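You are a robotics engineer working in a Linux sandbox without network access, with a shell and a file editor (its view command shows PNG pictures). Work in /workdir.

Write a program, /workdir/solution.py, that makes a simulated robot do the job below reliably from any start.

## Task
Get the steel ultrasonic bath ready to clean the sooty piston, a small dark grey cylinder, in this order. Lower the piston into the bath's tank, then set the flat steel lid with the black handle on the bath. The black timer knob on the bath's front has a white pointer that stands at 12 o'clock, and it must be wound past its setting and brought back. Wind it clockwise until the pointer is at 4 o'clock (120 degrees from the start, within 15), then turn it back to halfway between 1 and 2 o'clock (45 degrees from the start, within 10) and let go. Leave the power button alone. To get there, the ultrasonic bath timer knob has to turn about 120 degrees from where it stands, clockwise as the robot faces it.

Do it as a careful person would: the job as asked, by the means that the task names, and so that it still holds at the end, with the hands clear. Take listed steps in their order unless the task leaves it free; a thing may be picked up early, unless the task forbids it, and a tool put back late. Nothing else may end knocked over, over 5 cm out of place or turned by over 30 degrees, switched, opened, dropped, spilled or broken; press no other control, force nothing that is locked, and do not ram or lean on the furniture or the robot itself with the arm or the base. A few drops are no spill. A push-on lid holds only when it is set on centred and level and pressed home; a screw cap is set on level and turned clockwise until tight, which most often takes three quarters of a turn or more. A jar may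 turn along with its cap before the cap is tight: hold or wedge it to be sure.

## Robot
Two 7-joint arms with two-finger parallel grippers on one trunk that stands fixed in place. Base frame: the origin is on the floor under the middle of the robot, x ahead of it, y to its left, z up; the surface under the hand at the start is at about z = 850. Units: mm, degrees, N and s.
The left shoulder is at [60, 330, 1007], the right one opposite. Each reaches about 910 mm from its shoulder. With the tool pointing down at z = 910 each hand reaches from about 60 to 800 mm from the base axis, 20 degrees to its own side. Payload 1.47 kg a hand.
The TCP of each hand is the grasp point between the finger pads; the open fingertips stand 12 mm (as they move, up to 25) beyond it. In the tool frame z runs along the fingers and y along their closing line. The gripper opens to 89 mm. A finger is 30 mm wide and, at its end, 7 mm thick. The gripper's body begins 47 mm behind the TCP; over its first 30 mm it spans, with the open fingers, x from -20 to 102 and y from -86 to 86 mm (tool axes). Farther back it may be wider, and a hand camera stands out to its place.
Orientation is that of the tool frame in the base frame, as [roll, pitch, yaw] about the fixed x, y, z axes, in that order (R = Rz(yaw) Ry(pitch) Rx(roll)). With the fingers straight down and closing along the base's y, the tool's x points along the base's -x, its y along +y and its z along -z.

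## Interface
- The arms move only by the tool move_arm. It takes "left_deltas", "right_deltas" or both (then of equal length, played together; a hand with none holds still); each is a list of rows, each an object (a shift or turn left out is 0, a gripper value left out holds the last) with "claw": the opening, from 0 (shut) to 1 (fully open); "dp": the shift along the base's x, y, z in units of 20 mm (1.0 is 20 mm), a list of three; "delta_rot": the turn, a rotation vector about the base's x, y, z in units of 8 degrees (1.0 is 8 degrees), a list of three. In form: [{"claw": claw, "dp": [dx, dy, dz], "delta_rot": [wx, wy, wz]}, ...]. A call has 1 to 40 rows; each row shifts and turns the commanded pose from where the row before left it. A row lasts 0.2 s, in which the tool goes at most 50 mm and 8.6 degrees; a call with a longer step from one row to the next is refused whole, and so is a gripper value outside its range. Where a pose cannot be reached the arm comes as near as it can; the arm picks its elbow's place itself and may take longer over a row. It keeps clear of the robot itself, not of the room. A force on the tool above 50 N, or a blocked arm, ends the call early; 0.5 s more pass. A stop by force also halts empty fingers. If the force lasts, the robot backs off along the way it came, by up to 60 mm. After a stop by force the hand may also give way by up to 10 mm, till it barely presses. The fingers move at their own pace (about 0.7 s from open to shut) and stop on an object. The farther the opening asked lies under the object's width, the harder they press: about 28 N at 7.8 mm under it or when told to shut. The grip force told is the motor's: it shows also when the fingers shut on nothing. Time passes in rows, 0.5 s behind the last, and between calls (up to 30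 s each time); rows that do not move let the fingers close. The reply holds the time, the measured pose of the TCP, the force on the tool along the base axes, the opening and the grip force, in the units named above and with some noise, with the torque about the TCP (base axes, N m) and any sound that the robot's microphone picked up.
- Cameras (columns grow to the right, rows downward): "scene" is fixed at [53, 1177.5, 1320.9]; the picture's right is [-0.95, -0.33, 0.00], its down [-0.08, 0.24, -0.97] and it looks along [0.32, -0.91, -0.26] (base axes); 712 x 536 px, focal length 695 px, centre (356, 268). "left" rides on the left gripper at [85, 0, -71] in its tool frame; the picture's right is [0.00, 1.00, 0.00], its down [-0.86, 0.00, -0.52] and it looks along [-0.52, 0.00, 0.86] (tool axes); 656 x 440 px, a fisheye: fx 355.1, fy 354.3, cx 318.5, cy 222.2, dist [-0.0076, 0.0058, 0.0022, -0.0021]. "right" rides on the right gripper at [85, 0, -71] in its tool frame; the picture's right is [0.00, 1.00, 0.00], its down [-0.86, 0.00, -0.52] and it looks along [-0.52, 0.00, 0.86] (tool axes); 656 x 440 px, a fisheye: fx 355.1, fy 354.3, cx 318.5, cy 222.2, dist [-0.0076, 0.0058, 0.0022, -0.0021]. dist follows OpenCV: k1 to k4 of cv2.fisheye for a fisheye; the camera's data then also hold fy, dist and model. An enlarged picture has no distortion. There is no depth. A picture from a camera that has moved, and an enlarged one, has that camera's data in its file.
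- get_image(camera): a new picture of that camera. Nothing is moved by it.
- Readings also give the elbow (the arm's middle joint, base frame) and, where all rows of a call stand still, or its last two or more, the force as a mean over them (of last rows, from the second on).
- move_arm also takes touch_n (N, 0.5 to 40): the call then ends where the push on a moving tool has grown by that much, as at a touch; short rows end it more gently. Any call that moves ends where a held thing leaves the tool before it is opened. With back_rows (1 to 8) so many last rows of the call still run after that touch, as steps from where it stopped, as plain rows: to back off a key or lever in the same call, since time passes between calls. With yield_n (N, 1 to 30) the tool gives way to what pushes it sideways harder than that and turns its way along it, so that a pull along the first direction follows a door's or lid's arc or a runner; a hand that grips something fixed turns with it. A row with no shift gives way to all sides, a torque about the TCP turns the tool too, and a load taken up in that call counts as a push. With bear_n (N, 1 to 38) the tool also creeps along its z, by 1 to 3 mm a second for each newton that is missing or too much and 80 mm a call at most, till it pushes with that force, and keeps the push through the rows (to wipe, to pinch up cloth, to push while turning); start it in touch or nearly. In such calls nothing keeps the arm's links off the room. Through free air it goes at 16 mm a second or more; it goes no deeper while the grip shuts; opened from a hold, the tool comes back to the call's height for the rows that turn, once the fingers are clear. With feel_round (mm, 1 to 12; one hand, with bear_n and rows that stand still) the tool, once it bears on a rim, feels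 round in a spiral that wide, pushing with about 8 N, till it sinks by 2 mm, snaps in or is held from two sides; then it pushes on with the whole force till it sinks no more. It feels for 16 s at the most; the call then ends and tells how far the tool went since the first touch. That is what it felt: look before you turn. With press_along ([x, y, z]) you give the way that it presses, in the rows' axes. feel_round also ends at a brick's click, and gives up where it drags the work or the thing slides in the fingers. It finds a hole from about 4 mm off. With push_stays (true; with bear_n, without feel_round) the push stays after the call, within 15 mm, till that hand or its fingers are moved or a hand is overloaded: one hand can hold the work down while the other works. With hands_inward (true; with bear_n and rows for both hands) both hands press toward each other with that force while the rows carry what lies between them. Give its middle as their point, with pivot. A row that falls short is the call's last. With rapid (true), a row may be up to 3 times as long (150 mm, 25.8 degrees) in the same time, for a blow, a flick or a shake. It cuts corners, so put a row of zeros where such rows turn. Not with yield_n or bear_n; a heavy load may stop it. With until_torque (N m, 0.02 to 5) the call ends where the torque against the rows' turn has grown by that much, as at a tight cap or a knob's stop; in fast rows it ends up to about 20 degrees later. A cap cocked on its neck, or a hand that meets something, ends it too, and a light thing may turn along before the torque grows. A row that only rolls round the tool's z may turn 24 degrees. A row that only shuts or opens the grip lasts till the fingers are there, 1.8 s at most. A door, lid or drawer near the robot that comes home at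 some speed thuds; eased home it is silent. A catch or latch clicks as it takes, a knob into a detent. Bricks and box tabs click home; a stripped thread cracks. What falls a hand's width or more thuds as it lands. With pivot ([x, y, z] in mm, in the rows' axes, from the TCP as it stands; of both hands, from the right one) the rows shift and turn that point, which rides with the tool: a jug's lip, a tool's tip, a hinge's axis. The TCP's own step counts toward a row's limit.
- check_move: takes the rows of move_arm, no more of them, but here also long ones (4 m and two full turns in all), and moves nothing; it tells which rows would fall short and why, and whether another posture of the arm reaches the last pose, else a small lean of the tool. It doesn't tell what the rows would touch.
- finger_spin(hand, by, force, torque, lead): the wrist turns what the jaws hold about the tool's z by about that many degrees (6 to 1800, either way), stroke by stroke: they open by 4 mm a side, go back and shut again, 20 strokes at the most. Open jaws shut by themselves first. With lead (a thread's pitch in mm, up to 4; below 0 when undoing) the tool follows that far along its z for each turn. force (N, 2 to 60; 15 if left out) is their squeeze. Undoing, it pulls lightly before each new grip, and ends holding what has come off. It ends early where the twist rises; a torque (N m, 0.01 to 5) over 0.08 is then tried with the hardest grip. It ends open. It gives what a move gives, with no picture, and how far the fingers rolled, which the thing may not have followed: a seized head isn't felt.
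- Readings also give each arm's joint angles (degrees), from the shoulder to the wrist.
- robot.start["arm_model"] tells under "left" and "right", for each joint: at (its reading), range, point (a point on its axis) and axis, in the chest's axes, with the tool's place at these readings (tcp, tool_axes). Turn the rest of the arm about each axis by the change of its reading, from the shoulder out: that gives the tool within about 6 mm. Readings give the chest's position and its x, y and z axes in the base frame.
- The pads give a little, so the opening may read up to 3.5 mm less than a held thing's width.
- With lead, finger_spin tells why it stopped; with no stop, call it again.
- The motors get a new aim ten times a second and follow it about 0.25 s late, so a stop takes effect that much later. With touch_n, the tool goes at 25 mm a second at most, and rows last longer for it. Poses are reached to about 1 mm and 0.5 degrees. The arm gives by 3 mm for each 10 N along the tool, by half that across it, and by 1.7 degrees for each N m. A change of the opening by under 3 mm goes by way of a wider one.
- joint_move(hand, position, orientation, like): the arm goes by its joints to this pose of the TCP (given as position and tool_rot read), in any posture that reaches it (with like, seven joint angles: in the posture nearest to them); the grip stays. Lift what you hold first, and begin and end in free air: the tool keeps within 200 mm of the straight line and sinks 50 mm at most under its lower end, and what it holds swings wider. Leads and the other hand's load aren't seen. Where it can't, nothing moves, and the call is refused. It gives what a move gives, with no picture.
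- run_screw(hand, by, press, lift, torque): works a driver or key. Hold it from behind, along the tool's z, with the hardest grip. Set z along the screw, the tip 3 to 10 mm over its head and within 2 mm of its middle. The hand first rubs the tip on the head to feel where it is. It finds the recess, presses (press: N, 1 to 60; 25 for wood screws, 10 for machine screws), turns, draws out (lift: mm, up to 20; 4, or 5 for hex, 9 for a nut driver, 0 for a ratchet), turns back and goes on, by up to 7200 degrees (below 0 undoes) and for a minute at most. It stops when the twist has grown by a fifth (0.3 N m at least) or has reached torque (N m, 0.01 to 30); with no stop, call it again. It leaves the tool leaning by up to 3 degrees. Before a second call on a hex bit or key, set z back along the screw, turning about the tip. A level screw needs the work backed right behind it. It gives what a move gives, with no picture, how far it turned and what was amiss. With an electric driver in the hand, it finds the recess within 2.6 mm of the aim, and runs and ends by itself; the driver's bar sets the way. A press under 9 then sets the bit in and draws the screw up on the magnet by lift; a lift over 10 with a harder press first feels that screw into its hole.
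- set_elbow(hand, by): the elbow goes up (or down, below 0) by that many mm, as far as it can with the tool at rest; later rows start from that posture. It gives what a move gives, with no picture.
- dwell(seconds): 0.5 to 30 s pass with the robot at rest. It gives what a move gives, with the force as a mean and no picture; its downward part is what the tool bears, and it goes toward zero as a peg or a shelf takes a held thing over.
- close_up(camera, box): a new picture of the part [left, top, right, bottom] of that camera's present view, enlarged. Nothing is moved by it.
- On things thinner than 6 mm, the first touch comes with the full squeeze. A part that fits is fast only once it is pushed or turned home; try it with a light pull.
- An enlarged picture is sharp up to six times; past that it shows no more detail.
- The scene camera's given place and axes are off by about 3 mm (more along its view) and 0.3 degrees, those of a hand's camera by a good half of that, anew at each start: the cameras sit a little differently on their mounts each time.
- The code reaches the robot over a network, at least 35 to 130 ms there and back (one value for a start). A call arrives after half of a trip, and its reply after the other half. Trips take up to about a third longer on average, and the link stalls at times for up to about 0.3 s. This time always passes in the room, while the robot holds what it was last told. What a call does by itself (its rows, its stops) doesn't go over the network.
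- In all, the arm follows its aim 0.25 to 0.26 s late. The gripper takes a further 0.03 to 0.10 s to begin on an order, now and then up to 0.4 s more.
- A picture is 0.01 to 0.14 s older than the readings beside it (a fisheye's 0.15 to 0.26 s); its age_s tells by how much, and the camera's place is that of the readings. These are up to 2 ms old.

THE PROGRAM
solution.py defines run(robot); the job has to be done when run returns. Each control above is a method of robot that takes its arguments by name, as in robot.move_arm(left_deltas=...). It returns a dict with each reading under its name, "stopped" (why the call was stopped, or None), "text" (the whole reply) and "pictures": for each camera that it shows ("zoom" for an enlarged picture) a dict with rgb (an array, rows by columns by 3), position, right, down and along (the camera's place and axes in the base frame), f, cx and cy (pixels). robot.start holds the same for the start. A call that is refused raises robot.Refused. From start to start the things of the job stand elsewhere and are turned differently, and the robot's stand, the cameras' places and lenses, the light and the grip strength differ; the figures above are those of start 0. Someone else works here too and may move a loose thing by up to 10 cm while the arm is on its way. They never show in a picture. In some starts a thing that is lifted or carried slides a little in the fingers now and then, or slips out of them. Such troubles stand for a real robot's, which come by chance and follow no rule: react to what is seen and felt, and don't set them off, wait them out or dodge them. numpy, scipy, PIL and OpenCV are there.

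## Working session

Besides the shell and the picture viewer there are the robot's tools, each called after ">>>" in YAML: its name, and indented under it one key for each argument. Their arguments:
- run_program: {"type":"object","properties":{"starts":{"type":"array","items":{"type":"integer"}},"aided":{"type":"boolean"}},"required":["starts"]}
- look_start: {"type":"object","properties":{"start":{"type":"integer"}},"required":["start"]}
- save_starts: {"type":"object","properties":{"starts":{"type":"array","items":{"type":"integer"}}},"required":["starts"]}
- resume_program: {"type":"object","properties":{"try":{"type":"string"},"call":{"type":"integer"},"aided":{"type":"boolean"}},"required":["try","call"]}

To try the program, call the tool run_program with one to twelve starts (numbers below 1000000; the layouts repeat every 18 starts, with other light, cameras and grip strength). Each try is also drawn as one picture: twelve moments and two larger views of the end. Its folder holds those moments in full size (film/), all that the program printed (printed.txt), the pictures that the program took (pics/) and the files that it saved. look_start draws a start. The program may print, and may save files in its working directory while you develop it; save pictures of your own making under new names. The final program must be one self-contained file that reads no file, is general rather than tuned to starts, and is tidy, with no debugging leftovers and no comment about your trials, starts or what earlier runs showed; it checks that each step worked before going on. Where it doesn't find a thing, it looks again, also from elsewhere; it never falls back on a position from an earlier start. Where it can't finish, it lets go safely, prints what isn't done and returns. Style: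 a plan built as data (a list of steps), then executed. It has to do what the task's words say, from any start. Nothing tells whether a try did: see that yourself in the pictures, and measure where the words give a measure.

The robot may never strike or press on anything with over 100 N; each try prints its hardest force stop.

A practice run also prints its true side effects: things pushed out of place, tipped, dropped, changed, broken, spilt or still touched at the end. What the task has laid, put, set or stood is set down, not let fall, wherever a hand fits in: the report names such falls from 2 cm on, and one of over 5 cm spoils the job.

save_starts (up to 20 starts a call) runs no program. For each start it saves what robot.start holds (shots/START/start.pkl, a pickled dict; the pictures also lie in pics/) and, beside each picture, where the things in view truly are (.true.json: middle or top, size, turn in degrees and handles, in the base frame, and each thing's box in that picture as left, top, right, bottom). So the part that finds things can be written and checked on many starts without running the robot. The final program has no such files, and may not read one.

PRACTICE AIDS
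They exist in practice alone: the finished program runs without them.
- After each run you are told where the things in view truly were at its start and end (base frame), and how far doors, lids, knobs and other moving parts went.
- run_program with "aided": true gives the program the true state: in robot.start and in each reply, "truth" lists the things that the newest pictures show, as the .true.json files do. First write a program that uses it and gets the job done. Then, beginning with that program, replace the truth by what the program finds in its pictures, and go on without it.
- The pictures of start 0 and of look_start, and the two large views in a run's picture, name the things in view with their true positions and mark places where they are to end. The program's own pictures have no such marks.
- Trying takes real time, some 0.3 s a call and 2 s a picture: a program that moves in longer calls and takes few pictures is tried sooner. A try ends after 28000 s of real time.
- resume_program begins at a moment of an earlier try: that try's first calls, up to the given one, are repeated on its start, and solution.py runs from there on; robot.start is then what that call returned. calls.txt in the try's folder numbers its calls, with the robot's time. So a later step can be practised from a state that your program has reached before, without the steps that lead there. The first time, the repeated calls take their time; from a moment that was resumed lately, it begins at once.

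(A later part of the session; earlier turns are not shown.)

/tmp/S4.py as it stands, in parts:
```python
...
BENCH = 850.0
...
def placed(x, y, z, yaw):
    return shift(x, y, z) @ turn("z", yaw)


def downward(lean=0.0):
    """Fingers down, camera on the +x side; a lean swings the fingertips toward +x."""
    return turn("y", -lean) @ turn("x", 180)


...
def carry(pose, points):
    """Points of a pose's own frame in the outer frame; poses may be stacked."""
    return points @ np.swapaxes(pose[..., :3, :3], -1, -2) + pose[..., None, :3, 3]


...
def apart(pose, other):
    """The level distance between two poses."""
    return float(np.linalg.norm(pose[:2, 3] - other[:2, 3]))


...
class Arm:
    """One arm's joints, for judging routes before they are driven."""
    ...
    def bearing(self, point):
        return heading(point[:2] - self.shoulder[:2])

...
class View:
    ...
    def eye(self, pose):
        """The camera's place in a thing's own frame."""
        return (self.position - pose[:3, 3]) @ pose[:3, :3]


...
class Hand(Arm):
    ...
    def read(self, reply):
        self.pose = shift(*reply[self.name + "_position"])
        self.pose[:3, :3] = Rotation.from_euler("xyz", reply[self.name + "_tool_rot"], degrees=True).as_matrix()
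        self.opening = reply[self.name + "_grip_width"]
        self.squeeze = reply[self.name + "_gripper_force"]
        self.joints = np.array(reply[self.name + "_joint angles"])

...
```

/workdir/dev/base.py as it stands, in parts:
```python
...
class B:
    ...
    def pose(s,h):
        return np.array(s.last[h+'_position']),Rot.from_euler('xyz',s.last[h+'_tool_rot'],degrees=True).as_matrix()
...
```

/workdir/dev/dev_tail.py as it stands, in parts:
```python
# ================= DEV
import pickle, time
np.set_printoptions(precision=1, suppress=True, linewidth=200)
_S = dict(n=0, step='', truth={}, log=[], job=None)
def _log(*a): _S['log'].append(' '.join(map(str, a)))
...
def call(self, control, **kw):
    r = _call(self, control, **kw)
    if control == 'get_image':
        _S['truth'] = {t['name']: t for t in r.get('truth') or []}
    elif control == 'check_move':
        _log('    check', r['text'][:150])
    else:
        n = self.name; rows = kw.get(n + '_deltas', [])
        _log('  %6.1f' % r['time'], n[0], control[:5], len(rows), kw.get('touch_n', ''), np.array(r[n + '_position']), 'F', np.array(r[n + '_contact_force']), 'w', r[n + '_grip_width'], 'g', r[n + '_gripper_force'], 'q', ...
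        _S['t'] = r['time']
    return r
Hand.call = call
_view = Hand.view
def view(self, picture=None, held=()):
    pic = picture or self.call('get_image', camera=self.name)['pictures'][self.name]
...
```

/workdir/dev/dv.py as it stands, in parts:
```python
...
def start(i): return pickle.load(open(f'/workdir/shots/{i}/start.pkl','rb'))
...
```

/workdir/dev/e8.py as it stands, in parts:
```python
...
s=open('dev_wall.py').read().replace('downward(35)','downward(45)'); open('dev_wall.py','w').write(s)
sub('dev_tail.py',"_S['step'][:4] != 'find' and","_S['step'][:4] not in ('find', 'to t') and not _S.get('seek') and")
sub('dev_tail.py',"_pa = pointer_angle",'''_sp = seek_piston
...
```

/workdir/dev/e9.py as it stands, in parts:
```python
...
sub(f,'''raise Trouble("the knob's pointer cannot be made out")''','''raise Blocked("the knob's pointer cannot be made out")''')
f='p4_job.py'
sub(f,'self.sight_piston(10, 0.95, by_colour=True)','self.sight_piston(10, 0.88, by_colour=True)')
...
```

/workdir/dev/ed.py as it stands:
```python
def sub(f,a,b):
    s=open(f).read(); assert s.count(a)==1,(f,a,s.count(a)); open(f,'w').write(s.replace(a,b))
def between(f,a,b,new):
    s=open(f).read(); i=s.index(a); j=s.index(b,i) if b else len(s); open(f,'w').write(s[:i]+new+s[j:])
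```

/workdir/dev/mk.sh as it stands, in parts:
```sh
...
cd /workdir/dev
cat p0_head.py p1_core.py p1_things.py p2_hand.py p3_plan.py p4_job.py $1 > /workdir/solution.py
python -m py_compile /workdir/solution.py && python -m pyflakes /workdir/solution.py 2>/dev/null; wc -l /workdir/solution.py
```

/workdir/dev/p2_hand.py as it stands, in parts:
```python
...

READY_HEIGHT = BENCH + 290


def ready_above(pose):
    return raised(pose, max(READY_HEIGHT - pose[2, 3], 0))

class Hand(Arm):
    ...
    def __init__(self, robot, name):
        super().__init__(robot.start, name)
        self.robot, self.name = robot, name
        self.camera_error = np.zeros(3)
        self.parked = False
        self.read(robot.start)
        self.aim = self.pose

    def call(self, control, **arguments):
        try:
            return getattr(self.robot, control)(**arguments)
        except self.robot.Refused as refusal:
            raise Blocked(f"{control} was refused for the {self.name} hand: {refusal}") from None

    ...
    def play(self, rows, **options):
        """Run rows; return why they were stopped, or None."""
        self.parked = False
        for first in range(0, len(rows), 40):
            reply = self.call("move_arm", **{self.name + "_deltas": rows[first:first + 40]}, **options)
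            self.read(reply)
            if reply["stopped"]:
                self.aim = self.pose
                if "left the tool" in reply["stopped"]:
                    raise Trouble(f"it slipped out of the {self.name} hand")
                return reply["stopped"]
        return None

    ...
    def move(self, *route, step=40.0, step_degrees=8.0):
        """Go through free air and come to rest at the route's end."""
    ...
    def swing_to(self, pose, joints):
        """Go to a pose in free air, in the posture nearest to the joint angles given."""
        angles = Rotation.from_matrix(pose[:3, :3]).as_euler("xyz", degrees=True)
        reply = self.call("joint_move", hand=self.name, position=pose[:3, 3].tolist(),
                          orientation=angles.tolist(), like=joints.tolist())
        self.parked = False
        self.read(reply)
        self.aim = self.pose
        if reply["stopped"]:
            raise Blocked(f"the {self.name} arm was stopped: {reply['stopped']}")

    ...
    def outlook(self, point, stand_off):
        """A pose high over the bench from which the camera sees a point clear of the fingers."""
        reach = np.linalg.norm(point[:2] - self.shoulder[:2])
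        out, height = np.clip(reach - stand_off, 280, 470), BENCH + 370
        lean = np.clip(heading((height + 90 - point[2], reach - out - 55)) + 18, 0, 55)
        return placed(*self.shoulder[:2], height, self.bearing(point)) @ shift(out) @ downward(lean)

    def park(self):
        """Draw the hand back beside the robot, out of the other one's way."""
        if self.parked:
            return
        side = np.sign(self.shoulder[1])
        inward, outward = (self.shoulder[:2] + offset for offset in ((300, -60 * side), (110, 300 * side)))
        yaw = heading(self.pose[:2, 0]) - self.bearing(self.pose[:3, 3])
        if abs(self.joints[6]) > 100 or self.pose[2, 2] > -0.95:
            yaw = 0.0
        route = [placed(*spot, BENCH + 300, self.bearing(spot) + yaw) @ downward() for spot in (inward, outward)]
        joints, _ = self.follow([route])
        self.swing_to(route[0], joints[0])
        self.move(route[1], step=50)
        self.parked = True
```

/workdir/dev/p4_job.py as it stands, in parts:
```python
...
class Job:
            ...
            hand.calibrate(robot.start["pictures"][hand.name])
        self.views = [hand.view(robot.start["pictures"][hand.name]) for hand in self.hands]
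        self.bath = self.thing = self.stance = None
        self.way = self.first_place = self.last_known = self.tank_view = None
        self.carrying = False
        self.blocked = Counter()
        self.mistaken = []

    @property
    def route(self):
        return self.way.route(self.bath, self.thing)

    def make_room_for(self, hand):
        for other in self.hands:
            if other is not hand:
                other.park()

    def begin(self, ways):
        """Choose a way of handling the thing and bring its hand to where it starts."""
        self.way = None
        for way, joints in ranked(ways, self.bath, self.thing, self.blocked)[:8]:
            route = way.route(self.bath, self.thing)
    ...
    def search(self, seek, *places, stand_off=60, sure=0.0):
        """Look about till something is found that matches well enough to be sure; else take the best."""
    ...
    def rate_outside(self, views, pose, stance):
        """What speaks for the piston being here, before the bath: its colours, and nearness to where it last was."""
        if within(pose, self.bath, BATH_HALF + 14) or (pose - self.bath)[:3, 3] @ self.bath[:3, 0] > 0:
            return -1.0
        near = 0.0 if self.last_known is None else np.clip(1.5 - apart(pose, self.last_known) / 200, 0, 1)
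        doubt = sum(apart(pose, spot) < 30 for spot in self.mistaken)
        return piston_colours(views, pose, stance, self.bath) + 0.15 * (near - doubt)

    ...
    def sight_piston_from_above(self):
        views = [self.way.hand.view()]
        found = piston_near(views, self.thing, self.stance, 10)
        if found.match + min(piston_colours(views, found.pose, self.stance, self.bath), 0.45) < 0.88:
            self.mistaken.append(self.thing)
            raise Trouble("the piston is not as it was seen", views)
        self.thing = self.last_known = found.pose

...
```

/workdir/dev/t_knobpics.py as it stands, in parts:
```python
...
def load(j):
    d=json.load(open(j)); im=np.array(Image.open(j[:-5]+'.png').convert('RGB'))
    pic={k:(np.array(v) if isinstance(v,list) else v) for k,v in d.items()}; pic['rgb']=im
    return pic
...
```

>>> run_program:
  starts: [11]
  aided: true

```text
start 11: the program ran to its end; ended at 8 s after 6 calls; force stops 0; side effects: none; picture: runs/038_start11/film.png
truly, at the start (base frame, mm): sooty piston middle [260.0, -69.0, 873.0], turned -81.0 degrees; bath lid middle [375.0, 405.0, 866.0], turned 108.0 degrees; ultrasonic bath middle [650.0, 160.0, 940.0], turned -90.0 degrees; ultrasonic bath timer knob middle [553.0, 126.0, 882.0], turned to 0.0 degrees (shut 0.0, open 270.0); degreaser bottle trigger middle [640.0, 9.0, 1030.0], turned to -0.0 degrees (shut 0.0, open 20.0); new spark plug middle [510.0, -30.0, 894.0], turned -90.0 degrees; degreaser bottle middle [650.0, -20.0, 962.0], turned -70.0 degrees; spark plug stand middle [510.0, -30.0, 861.0], turned -90.0 degrees; new air filter middle [500.0, -200.0, 877.0], turned -86.0 degrees; measuring jug middle [650.0, -220.0, 922.0], turned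 -70.0 degrees; brass jet block middle [350.0, -180.0, 858.0], turned -90.0 degrees
truly, at the end (base frame, mm): sooty piston middle [260.0, -69.0, 873.0], turned -81.0 degrees; bath lid middle [375.0, 405.0, 866.0], turned 108.0 degrees; ultrasonic bath middle [650.0, 160.0, 940.0], turned -90.0 degrees; ultrasonic bath timer knob middle [553.0, 126.0, 882.0], turned to 0.0 degrees (shut 0.0, open 270.0); spare sprocket middle [350.0, -650.0, 852.0], turned -90.0 degrees; sponge middle [350.0, -500.0, 866.0]
truly, parts that move: ultrasonic bath timer knob turns from 0 (shut) to 270 (open) degrees: 0 at the start, 0 to 0 on the way, 0 at the end; degreaser bottle trigger turns from 0 (shut) to 20 (open) degrees: -0 at the start, -0 to -0 on the way, -0 at the end
joint_move was refused for the left hand: it found no way there; nothing moved
joint_move was refused for the left hand: it found no way there; nothing moved
joint_move was refused for the left hand: it found no way there; nothing moved
joint_move was refused for the left hand: it found no way there; nothing moved
```

```bash
cd /workdir; python - <<'EOF'
import pickle, numpy as np, sys, cv2
from PIL import Image
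sys.path.insert(0,'/tmp'); import S4 as S
tiles=[]
for s in range(18):
    st=pickle.load(open(f'shots/{s}/start.pkl','rb')); p=st['pictures']['scene']
    print(s,np.round(p['position']),np.round(p['along'],2))
    im=cv2.resize((255*(p['rgb']/255.)**0.7).astype(np.uint8),(356,268),interpolation=cv2.INTER_AREA); cv2.putText(im,str(s),(4,16),0,0.6,(255,255,0),2); tiles.append(im)
tiles+= [np.zeros_like(tiles[0])]*2
Image.fromarray(np.vstack([np.hstack(tiles[i:i+4]) for i in range(0,20,4)])).save('/tmp/p.png')
EOF
```

```text
0 [  53. 1178. 1321.] [ 0.32 -0.91 -0.26]
1 [-716. 1622. 2249.] [ 0.45 -0.7  -0.55]
2 [ 106.   80. 2010.] [ 0.24  0.09 -0.97]
3 [ 165.  720. 1634.] [ 0.33 -0.68 -0.66]
4 [ -67.  838. 1753.] [ 0.47 -0.67 -0.57]
5 [ 137. 1009. 1737.] [ 0.29 -0.62 -0.73]
6 [ 185. -674. 1653.] [ 0.34  0.65 -0.68]
7 [  10.  855. 1829.] [ 0.27 -0.56 -0.78]
8 [  83.  117. 1972.] [ 0.27 -0.27 -0.92]
9 [-103.  707. 2137.] [ 0.34 -0.45 -0.83]
10 [-408.  648. 1644.] [ 0.75 -0.14 -0.65]
11 [  68.  794. 1798.] [ 0.23 -0.6  -0.77]
12 [ 229. -595. 1710.] [ 0.34  0.6  -0.72]
13 [ 100.  867. 1632.] [ 0.32 -0.73 -0.61]
14 [ -99. -360. 1616.] [ 0.62  0.44 -0.65]
15 [ 124.  711. 1696.] [ 0.26 -0.66 -0.71]
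16 [ 203.  726. 1683.] [ 0.31 -0.62 -0.72]
17 [ 184. -582. 1612.] [ 0.4   0.68 -0.62]
```

View /tmp/p.png

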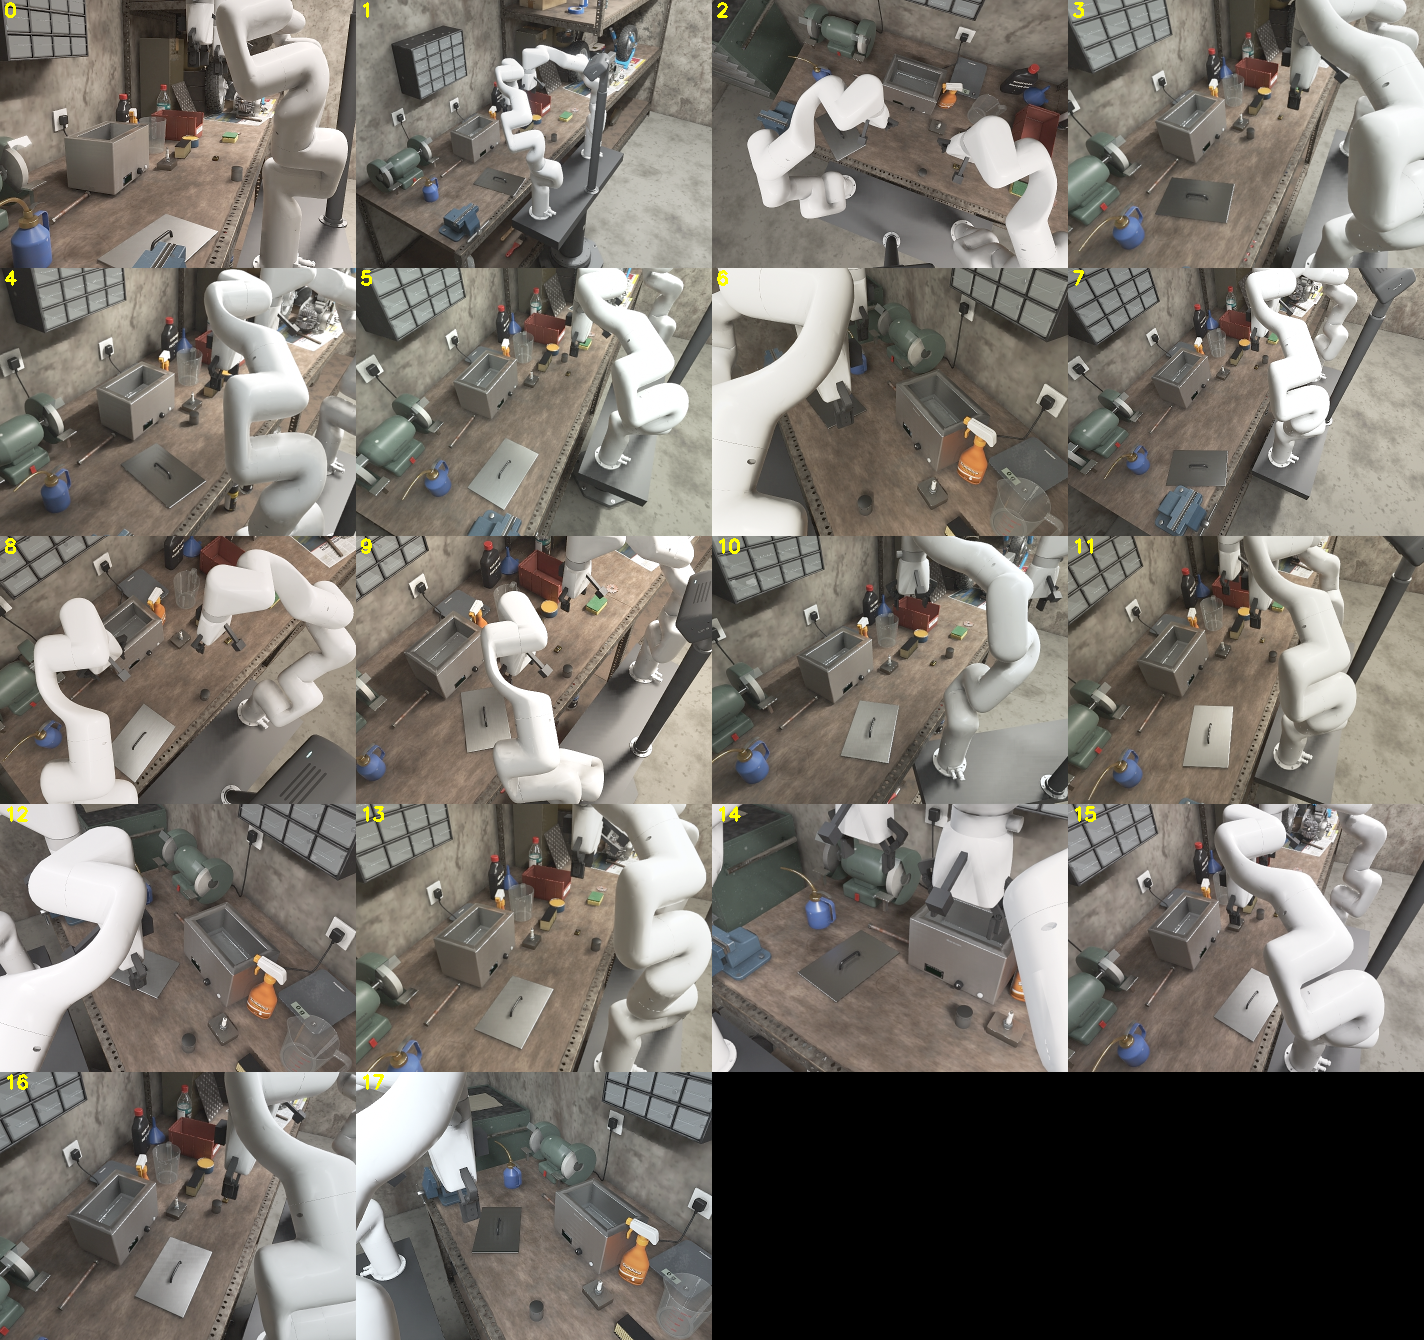

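```bash
cd /workdir; python - <<'EOF'
import pickle, numpy as np, sys, cv2
from PIL import Image
ims=[]
for s,box in ((1,(356,0,712,200)),(0,(300,0,656,200))):
    p=pickle.load(open(f'shots/{s}/start.pkl','rb'))['pictures']['scene']
    im=(255*(p['rgb']/255.)**0.6).astype(np.uint8)[box[1]:box[3],box[0]:box[2]]
    ims.append(cv2.resize(im,None,fx=3,fy=3,interpolation=cv2.INTER_CUBIC))
Image.fromarray(np.vstack(ims)).save('/tmp/p.png')
EOF
```

```text
(no output)
```

View /tmp/p.png

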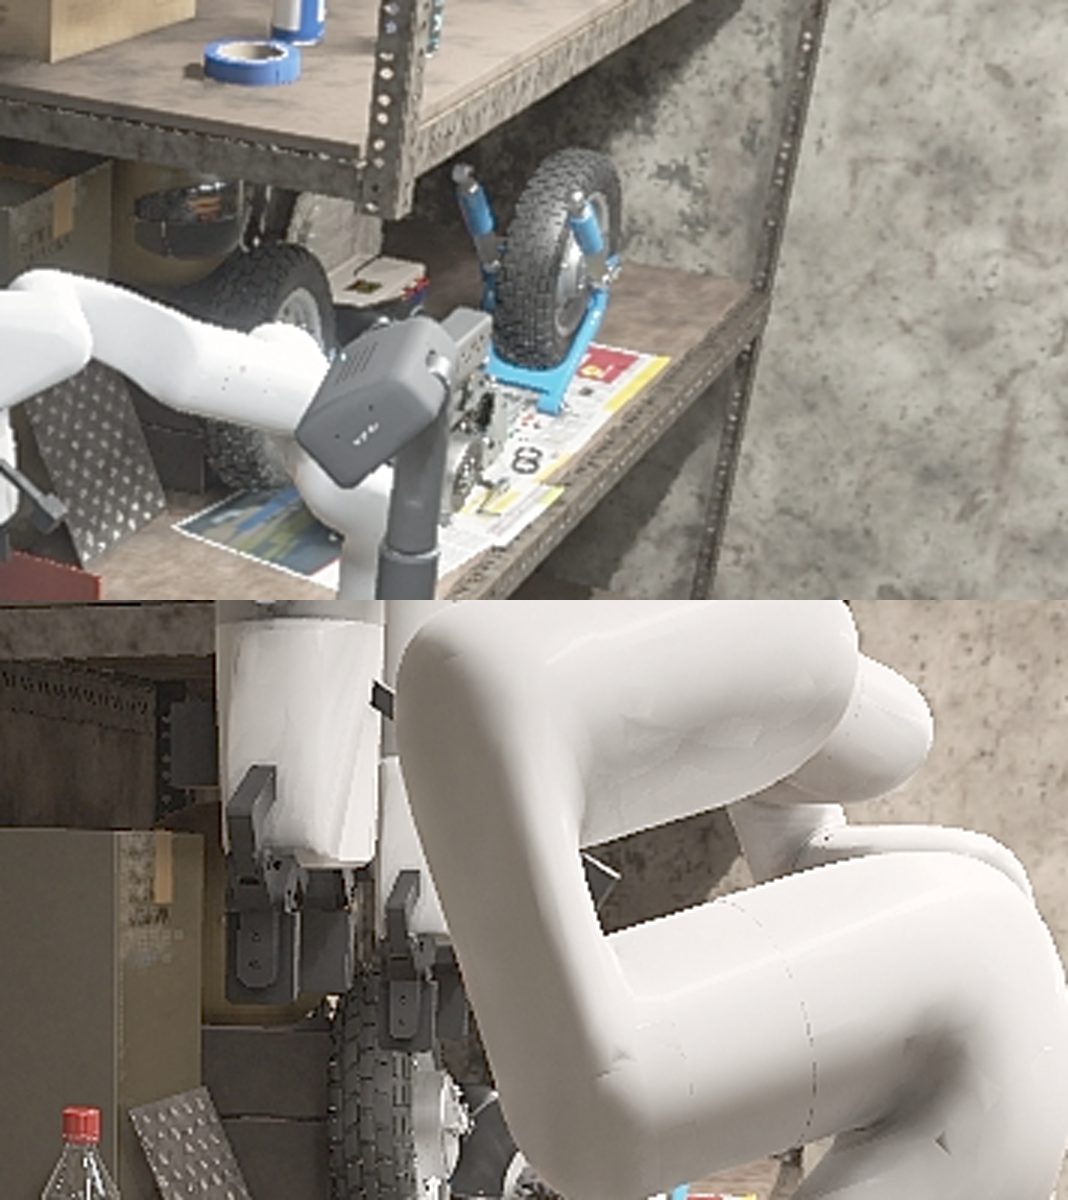

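```bash
cd /workdir; python - <<'EOF'
import pickle, numpy as np, sys, cv2
np.set_printoptions(precision=0,suppress=True)
def ray(s,u,v):
    p=pickle.load(open(f'shots/{s}/start.pkl','rb'))['pictures']['scene']
    d=np.array(p['along'])+np.array(p['right'])*(u-p['cx'])/p['f']+np.array(p['down'])*(v-p['cy'])/p['f']
    return np.array(p['position']),d
for name,(u,v) in dict(post_bottom=(356+398/3,218/3),shelf_top=(356+375/3,150/3),shelf_under=(356+365/3,200/3),back_under=(356+0/3,135/3)).items():
    o,d=ray(1,u,v)
    print(name,[o+d*(x-o[0])/d[0] for x in (150,170,190,210)] if 'back' not in name else [o+d*(y-o[1])/d[1] for y in (-550,-600,-650)])
o,d=ray(0,300+100/3,(658-600)/3); print('s0 under edge',[o+d*(y-o[1])/d[1] for y in (-550,-600,-650)])
o,d=ray(1,356+765/3,300/3); print('far bench corner',o+d*(850-o[2])/d[2])
o,d=ray(1,356+470/3,570/3); print('bench front edge',o+d*(850-o[2])/d[2])
sys.path.insert(0,'/tmp'); import S4 as S
st=pickle.load(open('shots/11/start.pkl','rb')); a=S.Arm(st,'right')
def pts(q):
    chain=np.eye(4); out=[]
    from scipy.spatial.transform import Rotation
    for p,ax,c in zip(a.points,a.axes,np.array(q)-a.at):
        out.append(chain[:3,:3]@p+chain[:3,3]); L=np.eye(4); L[:3,:3]=Rotation.from_rotvec(c*ax,degrees=True).as_matrix(); L[:3,3]=p-L[:3,:3]@p; chain=chain@L
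    return np.array(out),(chain@a.tool)[:3,3]
for n,q in dict(stop=[-24,-33.6,-19.5,106.5,-16.2,104.5,16.5],park=[-20,-36,-31,112,-18,98,20],outlook=[-60,-40,0,115,0,86,0],o2=[-12,-14,0,97,0,76,0],o3=[-21,-37,0,109,0,100,0]).items():
    p,t=pts(q); print(n,t); print(p[3:])
EOF
```

```text
post_bottom [array([ 150., -488., 1495.]), array([ 170., -537., 1478.]), array([ 190., -586., 1460.]), array([ 210., -635., 1443.])]
shelf_top [array([ 150., -412., 1585.]), array([ 170., -459., 1570.]), array([ 190., -506., 1555.]), array([ 210., -553., 1540.])]
shelf_under [array([ 150., -399., 1539.]), array([ 170., -445., 1523.]), array([ 190., -492., 1506.]), array([ 210., -539., 1490.])]
back_under [array([ 680., -550., 1480.]), array([ 712., -600., 1463.]), array([ 744., -650., 1445.])]
s0 under edge [array([ 710., -550., 1480.]), array([ 729., -600., 1485.]), array([ 748., -650., 1489.])]
far bench corner [  168. -2240.   850.]
bench front edge [ 203. -998.  850.]
stop [ 199. -592. 1197.]
[[ -58. -297. 1278.]
 [ 158. -521. 1442.]
 [ 158. -521. 1442.]
 [ 207. -581. 1347.]]
park [ 173. -633. 1155.]
[[ -77. -309. 1271.]
 [ 119. -570. 1399.]
 [ 119. -570. 1399.]
 [ 170. -630. 1304.]]
outlook [ 217. -603. 1220.]
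[[ -14. -202. 1265.]
 [ 141. -471. 1429.]
 [ 141. -471. 1429.]
 [ 193. -560. 1362.]]
o2 [ 520. -428. 1220.]
[[  41. -326. 1304.]
 [ 364. -395. 1423.]
 [ 364. -395. 1423.]
 [ 467. -417. 1359.]]
o3 [ 319. -429. 1218.]
[[ -65. -282. 1273.]
 [ 216. -390. 1452.]
 [ 216. -390. 1452.]
 [ 299. -422. 1367.]]
```

```bash
cd /workdir; cat > dev/t_shelf.py <<'EOF'
import pickle, numpy as np, sys, glob, re
from scipy.spatial.transform import Rotation
sys.path.insert(0,'/tmp'); import S4 as S
np.set_printoptions(precision=0,suppress=True,linewidth=200)
BATH={0:(650,160,0),1:(650,160,0),2:(650,160,0),3:(750,60,0),4:(749,-40,0),5:(700,310,0),6:(650,-140,0),7:(700,210,0),8:(650,-140,0),9:(700,210,0),10:(488,714,45),11:(650,160,0),12:(700,-90,0),13:(650,160,0),14:(649,-90,0),15:(650,60,0),16:(700,210,0),17:(749,-40,0)}
def pts(a,q):
    chain=np.eye(4); out=[]
    for p,ax,c in zip(a.points,a.axes,np.array(q)-a.at):
        out.append(chain[:3,:3]@p+chain[:3,3]); L=np.eye(4); L[:3,:3]=Rotation.from_rotvec(c*ax,degrees=True).as_matrix(); L[:3,3]=p-L[:3,:3]@p; chain=chain@L
    T=chain@a.tool
    return np.array([out[3],(out[3]+out[4])/2,out[4],T[:3,3]-225*T[:3,2]])
def gap(lay,P):
    x,y,a=BATH[lay]; L=S.carry(np.linalg.inv(S.placed(x,y,0,a)),P)
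    d=np.stack([np.maximum(-475-L[:,0],0),np.maximum(L[:,1]+710,0),np.maximum(1472-L[:,2],0)],1)
    return np.linalg.norm(d,axis=1).min()
if __name__=='__main__':
  for r in sorted(sum([glob.glob(f'runs/{p}') for p in sys.argv[1:]],[])):
    try: lines=open(r+'/log.txt').read().split('\n')
    except FileNotFoundError: continue
    lay=int(r.split('start')[1])%18
    st=pickle.load(open(f'shots/{lay}/start.pkl','rb')); arms={n[0]:S.Arm(st,n) for n in S.HANDS}
    q={n[0]:np.array(st[n+'_joint angles']) for n in S.HANDS}; worst=[]; step=''
    for l in lines:
        if l.startswith('#'): step=l[2:]
        m=re.match(r'\s+([\d.]+) ([lr]) (\w+) .*q \[([-\d ]+)\]',l)
        if not m: continue
        n=m[2]; q1=np.array(m[4].split(),float)
        if np.abs(q1-q[n]).max()>3:
            g=min(gap(lay,pts(arms[n],q[n]+(q1-q[n])*t)) for t in np.linspace(0,1,15))
            worst.append((round(g),m[1],n,m[3],step))
        q[n]=q1
    print(r[5:],lay,sorted(worst)[:3])
EOF
python dev/t_shelf.py '03[3-6]_*' '026_*' '01[0-9]_*' 2>&1 | cut -c1-230 | tail -70
```

```text
010_start0 0 [(71, '11.9', 'r', 'move_', 'pick up the piston'), (274, '8.6', 'r', 'joint', 'pick up the piston'), (611, '31.9', 'l', 'move_', 'lower the piston into the tank')]
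010_start1 1 [(37, '59.4', 'r', 'joint', 'find the piston'), (38, '169.4', 'r', 'joint', 'find the piston'), (38, '226.6', 'r', 'joint', 'find the piston')]
010_start17 17 [(183, '59.1', 'r', 'move_', 'pick up the lid'), (469, '56.0', 'r', 'joint', 'pick up the lid'), (480, '15.2', 'r', 'joint', 'pick up the piston')]
010_start3 3 [(119, '13.1', 'r', 'move_', 'pick up the piston'), (360, '9.9', 'r', 'joint', 'pick up the piston'), (642, '16.6', 'l', 'joint', 'pick up the piston')]
010_start4 4 [(176, '91.9', 'r', 'joint', 'pick up the lid'), (181, '136.3', 'r', 'move_', 'face the timer knob'), (183, '75.5', 'r', 'move_', 'find the lid')]
010_start6 6 [(239, '129.5', 'r', 'move_', 'face the timer knob'), (447, '19.2', 'r', 'joint', 'pick up the piston'), (544, '39.3', 'r', 'joint', 'find the piston')]
011_start1 1 [(37, '123.0', 'r', 'joint', 'find the piston'), (37, '293.6', 'r', 'joint', 'find the piston'), (37, '346.2', 'r', 'joint', 'find the piston')]
011_start17 17 [(333, '60.3', 'r', 'joint', 'find the piston'), (333, '80.8', 'r', 'joint', 'find the piston'), (333, '85.6', 'r', 'joint', 'find the piston')]
011_start2 2 [(70, '11.8', 'r', 'move_', 'pick up the piston'), (272, '8.6', 'r', 'joint', 'pick up the piston'), (468, '38.7', 'l', 'joint', 'pick up the piston')]
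011_start5 5 [(65, '11.7', 'r', 'move_', 'pick up the piston'), (138, '8.6', 'r', 'joint', 'pick up the piston'), (314, '15.2', 'l', 'joint', 'pick up the piston')]
011_start7 7 [(68, '12.0', 'r', 'move_', 'pick up the piston'), (228, '8.8', 'r', 'joint', 'pick up the piston'), (359, '15.5', 'l', 'joint', 'pick up the piston')]
011_start8 8 [(447, '18.3', 'r', 'joint', 'pick up the piston'), (534, '34.3', 'r', 'move_', 'lower the piston into the tank'), (541, '24.8', 'r', 'move_', 'pick up the piston')]
012_start17 17 [(170, '68.9', 'r', 'joint', 'pick up the piston'), (181, '112.7', 'r', 'move_', 'pick up the lid'), (182, '54.0', 'r', 'move_', 'find the piston')]
013_start3 3 [(115, '114.7', 'r', 'joint', 'find the piston'), (115, '242.6', 'r', 'joint', 'find the piston'), (115, '387.4', 'r', 'joint', 'find the piston')]
013_start8 8 [(238, '104.6', 'r', 'joint', 'find the piston'), (238, '113.3', 'r', 'move_', 'to the wall'), (238, '146.7', 'r', 'joint', 'to the wall')]
014_start3 3 [(94, '51.0', 'r', 'joint', 'get the piston clear of the bath'), (118, '11.7', 'r', 'move_', 'to the wall'), (119, '84.0', 'r', 'move_', 'pick up the piston')]
015_start11 11 [(70, '13.5', 'r', 'move_', 'pick up the piston'), (271, '10.3', 'r', 'joint', 'pick up the piston'), (537, '17.0', 'l', 'joint', 'pick up the piston')]
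015_start12 12 [(204, '98.6', 'r', 'move_', 'face the timer knob'), (442, '16.6', 'r', 'joint', 'pick up the piston'), (510, '95.5', 'r', 'joint', 'face the timer knob')]
015_start13 13 [(70, '14.3', 'r', 'move_', 'pick up the piston'), (272, '11.1', 'r', 'joint', 'pick up the piston'), (504, '17.8', 'l', 'joint', 'pick up the piston')]
015_start14 14 [(193, '107.6', 'r', 'move_', 'face the timer knob'), (196, '14.4', 'r', 'move_', 'pick up the piston'), (196, '63.5', 'r', 'joint', 'pick up the lid')]
015_start2 2 [(71, '13.5', 'r', 'move_', 'pick up the piston'), (270, '10.4', 'r', 'joint', 'pick up the piston'), (550, '42.6', 'l', 'joint', 'pick up the piston')]
015_start5 5 [(44, '41.5', 'r', 'joint', 'find the piston'), (65, '13.3', 'r', 'move_', 'pick up the piston'), (66, '51.1', 'r', 'move_', 'pick up the piston')]
015_start7 7 [(67, '13.3', 'r', 'move_', 'pick up the piston'), (226, '10.1', 'r', 'joint', 'pick up the piston'), (361, '16.7', 'l', 'joint', 'pick up the piston')]
015_start9 9 [(66, '13.6', 'r', 'move_', 'pick up the piston'), (228, '10.3', 'r', 'joint', 'pick up the piston'), (509, '17.0', 'l', 'joint', 'pick up the piston')]
019_start54011 11 []
026_start0 0 [(70, '16.2', 'r', 'move_', 'pick up the piston'), (274, '13.0', 'r', 'joint', 'pick up the piston'), (542, '86.3', 'l', 'move_', 'lower the piston into the tank')]
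026_start1 1 [(66, '110.4', 'r', 'joint', 'find the piston'), (66, '55.1', 'r', 'joint', 'find the piston'), (70, '16.0', 'r', 'move_', 'pick up the piston')]
026_start11 11 [(67, '51.7', 'r', 'joint', 'find the piston'), (70, '15.4', 'r', 'move_', 'pick up the piston'), (70, '71.7', 'r', 'move_', 'pick up the piston')]
026_start13 13 [(65, '40.3', 'r', 'joint', 'find the piston'), (70, '16.1', 'r', 'move_', 'pick up the piston'), (70, '50.8', 'r', 'move_', 'pick up the piston')]
026_start2 2 [(70, '15.6', 'r', 'move_', 'pick up the piston'), (272, '12.4', 'r', 'joint', 'pick up the piston'), (468, '59.9', 'l', 'joint', 'lower the piston into the tank')]
026_start8 8 [(239, '394.7', 'r', 'move_', 'find the piston'), (239, '432.1', 'r', 'joint', 'find the piston'), (239, '528.5', 'r', 'move_', 'find the piston')]
033_start14 14 [(193, '170.5', 'r', 'move_', 'face the timer knob'), (194, '18.1', 'r', 'move_', 'pick up the piston'), (194, '70.5', 'r', 'joint', 'find the piston')]
033_start9 9 [(43, '429.6', 'r', 'joint', 'find the piston'), (44, '269.1', 'r', 'joint', 'find the piston'), (46, '158.1', 'r', 'joint', 'find the piston')]
034_start16 16 [(66, '51.3', 'r', 'move_', 'reach for the piston'), (226, '48.1', 'r', 'joint', 'reach for the piston'), (249, '40.6', 'r', 'joint', 'find the piston')]
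034_start6 6 [(240, '281.1', 'r', 'move_', 'face the timer knob'), (241, '134.8', 'r', 'move_', 'find the piston'), (241, '150.3', 'r', 'joint', 'reach for the piston')]
034_start9 9 [(66, '150.3', 'r', 'move_', 'reach for the piston'), (79, '75.6', 'r', 'joint', 'to the far side'), (82, '86.8', 'r', 'joint', 'reach for the piston')]
035_start0 0 [(38, '587.9', 'r', 'joint', 'find the piston'), (38, '763.1', 'r', 'joint', 'find the piston'), (38, '858.3', 'r', 'joint', 'find the piston')]
035_start1 1 [(63, '66.2', 'r', 'joint', 'find the piston'), (70, '16.9', 'r', 'move_', 'reach for the piston'), (70, '77.4', 'r', 'move_', 'reach for the piston')]
035_start13 13 [(66, '57.2', 'r', 'joint', 'find the piston'), (69, '16.8', 'r', 'move_', 'reach for the piston'), (70, '169.2', 'r', 'move_', 'reach for the piston')]
035_start8 8 [(430, '60.8', 'r', 'joint', 'find the piston'), (430, '72.4', 'r', 'joint', 'reach for the piston'), (447, '22.4', 'r', 'joint', 'reach for the piston')]
036_start0 0 [(37, '640.1', 'r', 'joint', 'find the piston'), (38, '1009.4', 'r', 'joint', 'find the piston'), (38, '1096.9', 'r', 'joint', 'find the piston')]
036_start11 11 [(37, '1028.0', 'r', 'joint', 'find the piston'), (37, '1147.2', 'r', 'joint', 'find the piston'), (37, '320.8', 'r', 'joint', 'find the piston')]
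036_start15 15 [(292, '68.5', 'r', 'joint', 'reach for the piston'), (293, '57.8', 'r', 'joint', 'find the piston'), (317, '42.2', 'r', 'joint', 'lower the piston into the tank')]
036_start2 2 [(65, '90.7', 'r', 'joint', 'find the piston'), (70, '16.9', 'r', 'move_', 'reach for the piston'), (70, '198.0', 'r', 'move_', 'reach for the piston')]
```

```bash
cd /workdir/dev; python - <<'EOF'
from ed import *
sub('p2_hand.py','''        self.parked = False
        self.read(robot.start)
''','''        self.parked_from = None
        self.read(robot.start)
''')
sub('p2_hand.py','''        """Run rows; return why they were stopped, or None."""
        self.parked = False
''','''        """Run rows; return why they were stopped, or None."""
        self.parked_from = None
''')
sub('p2_hand.py','''        angles = Rotation.from_matrix(pose[:3, :3]).as_euler("xyz", degrees=True)
        reply = self.call("joint_move", hand=self.name, position=pose[:3, 3].tolist(),
                          orientation=angles.tolist(), like=joints.tolist())
        self.parked = False
''','''        if self.parked:
            self.move(self.parked_from, step=50)
        angles = Rotation.from_matrix(pose[:3, :3]).as_euler("xyz", degrees=True)
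        reply = self.call("joint_move", hand=self.name, position=pose[:3, 3].tolist(),
                          orientation=angles.tolist(), like=joints.tolist())
''')
sub('p2_hand.py','''    def call(self, control, **arguments):
''','''    @property
    def parked(self):
        return self.parked_from is not None

    def call(self, control, **arguments):
''')
sub('p2_hand.py','''        out, height = np.clip(reach - stand_off, 280, 470), BENCH + 370
''','''        out, height = np.clip(reach - stand_off, 280, 470), BENCH + (310 if point[1] < SHELF_SIDE else 370)
''')
sub('p2_hand.py','''        route = [placed(*spot, BENCH + 300, self.bearing(spot) + yaw) @ downward() for spot in (inward, outward)]
''','''        route = [placed(*spot, BENCH + height, self.bearing(spot) + yaw) @ downward()
                 for spot, height in ((inward, 300), (outward, 265))]
''')
sub('p2_hand.py','''        self.parked = True
''','''        self.parked_from = route[0]
''')
sub('p2_hand.py','''READY_HEIGHT = BENCH + 290
''','''READY_HEIGHT = BENCH + 290

# Farther right than this, a shelf may hang over the bench, and the wrist has to stay low.
SHELF_SIDE = -300.0
''')
sub('p4_job.py','doubt = sum(apart(pose, spot) < 30 for spot in self.mistaken)','doubt = sum(apart(pose, spot) < 30 and stance is seen_as for spot, seen_as in self.mistaken)')
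s=open('p4_job.py').read().replace('self.mistaken.append(self.thing)','self.mistaken.append((self.thing, self.stance))'); open('p4_job.py','w').write(s)
sub('dev_tail.py',"        _S['t'] = r['time']\n","        _S['t'] = r['time']\n        for l in r['text'].split('\\n'):\n            if re.search('leant|lean|brush|rub|bump|struck', l): _log('LEAN', l); print('LEAN', r['time'], _S['step'], l[:100])\n")
sub('dev_tail.py',"import pickle, time","import pickle, time, re")
EOF
cd ..; cut -c1-330 runs/036_start11/log.txt | grep -v 'dwell\|  view' | sed -n 36,80p
```

```text
    54.2 l move_ 13  [ 171.5  628.1 1149.1] F [-0.3  0.8 -1.3] w 88.8 g 0.1 q [-21 -36 -30 113 -18  98  21]  
    56.4 r joint 0  [ 267.2 -141.1 1220.3] F [ 0.8  0.1 -0.9] w 88.7 g 0.0 q [ 43 -44   0 116   0  92   0]  
    seek None
    61.4 r joint 0  [  47.1  -50.6 1220.3] F [-0.8  0.4  0. ] w 88.7 g 0.2 q [ 90 -45   1 116   2  91  -1]  
    seek (array([545.5, 194. , 873.5]), 'upended', np.float64(1.09))
    seek (array([ 108.7, -103.3,  763.5]), 'standing', np.float64(1.06))
    70.4 r joint 0  [ 338.2 -299.8 1220.3] F [ 0.4  0.3 -0.7] w 88.7 g 0.1 q [  6 -38   0 110   0  98   0]  
    seek (array([ 285.8, -890.3,  870. ]), 'lying', np.float64(0.97))
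    76.2 r joint 0  [ 465.1  -91.8 1220. ] F [-0.4 -0.8 -0.7] w 88.7 g 0.0 q [ 30 -23   0 111   0  59   0]  
    seek (array([168.4, 316.7, 870. ]), 'lying', np.float64(0.99))
    81.6 r joint 0  [ 360.2 -269.4 1150.1] F [-0.5  1.2 -0.5] w 88.7 g 0.1 q [ 12 -30   0 115   0  96   0]  
    84.8 r move_ 13  [ 169.7 -630.3 1149.3] F [ 0.4 -0.2 -1. ] w 88.7 g 0.0 q [-20 -36 -31 112 -18  99  21]  
    86.3 l joint 0  [ 338.4  298.  1220.7] F [-0.9 -0.1 -0.1] w 88.8 g 0.1 q [  6 -38   0 110   0  98   0]  
    seek None
    91.0 l joint 0  [ 360.4  269.8 1149.7] F [ 0.1  0.2 -0.8] w 88.8 g 0.0 q [ 11 -30   0 115   0  96   0]  
    94.2 l move_ 13  [ 169.6  630.4 1150.3] F [-0.3  0.5 -0.7] w 88.8 g 0.0 q [-20 -36 -31 112 -18  99  21]  
    96.5 r joint 0  [ 518.  -432.9 1220.5] F [0.7 0.7 0.8] w 88.7 g 0.1 q [-12 -14  -1  98   0  76   0]  
    seek (array([ 594.6, -957.6,  870. ]), 'lying', np.float64(1.04))
   102.3 r joint 0  [ 220.3 -598.8 1220.3] F [ 0.1 -0.2 -0.2] w 88.7 g 0.0 q [-60 -40   0 115   0  87   0]  
    seek (array([509.9, -44.1, 870. ]), 'lying', np.float64(1.02))
   108.6 r joint 0  [ 360.2 -271.  1150.3] F [0.5 0.9 0.3] w 88.7 g 0.0 q [ 11 -30   0 115   0  96   0]  
   111.9 r move_ 13  [ 169.7 -628.8 1149.4] F [0.4 0.2 0. ] w 88.7 g 0.0 q [-21 -36 -31 113 -18  99  20]  
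   114.1 l joint 0  [ 517.4  434.1 1219.9] F [ 0.  -0.2  0.1] w 88.8 g 0.1 q [-12 -15  -1  98   0  75   0]  
    seek None
   119.8 l joint 0  [ 219.4  598.7 1219.5] F [0.6 0.4 0.1] w 88.8 g 0.0 q [-60 -40   0 115   0  86   0]  
    seek None
    ok cpu 24.5 bath [648.2 158.3] -0.2 thing [545.5 194.  873.5] 
# reach for the piston
!! neither hand has a way to it
# find the piston
   126.0 l joint 0  [ 360.5  269.1 1149.4] F [ 0.2 -0.2 -0.7] w 88.8 g 0.0 q [ 11 -30   0 115   0  96   0]  
   129.2 l move_ 13  [ 168.8  632.1 1151.2] F [0.3 1.2 0.3] w 88.8 g 0.0 q [-20 -35 -31 112 -18  99  20]  
   131.4 r joint 0  [ 267.3 -142.1 1220. ] F [0.4 0.1 0. ] w 88.7 g 0.1 q [ 43 -44   0 116   0  92   0]  
    seek None
   136.4 r joint 0  [  47.4  -50.9 1220.2] F [ 0.5 -0.2  0.4] w 88.7 g 0.1 q [ 90 -45   1 116   2  91  -2]  
    seek (array([ 533. , -179.5,  870. ]), 'lying', np.float64(1.08))
    seek (array([ 107.2, -103.9,  763.5]), 'upended', np.float64(1.06))
   146.6 r joint 0  [ 338.  -299.4 1220.3] F [ 0.3 -0.4  0.7] w 88.7 g 0.1 q [  6 -38   0 110   0  98   0]  
    seek (array([501.9, -26.1, 870. ]), 'lying', np.float64(1.1))
   151.7 r joint 0  [ 465.1  -90.8 1220.1] F [-0.7 -1.1  0.3] w 88.7 g 0.0 q [ 30 -23   0 111   0  59   0]  
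    seek (array([168.5, 316.9, 870. ]), 'lying', np.float64(0.99))
   156.2 r joint 0  [ 360.2 -269.6 1150. ] F [-0.1 -0.4 -0.4] w 88.7 g 0.0 q [ 11 -31   0 115   0  95   0]  
   159.4 r move_ 13  [ 169.7 -629.6 1150.1] F [ 0.1 -0.2  0.2] w 88.7 g 0.1 q [-20 -36 -31 112 -18  99  21]  
   161.6 l joint 0  [ 338.9  300.2 1220.2] F [ 0.9 -1.4  0. ] w 88.8 g 0.2 q [  6 -38   0 110   0  98   0]  
    seek None
```

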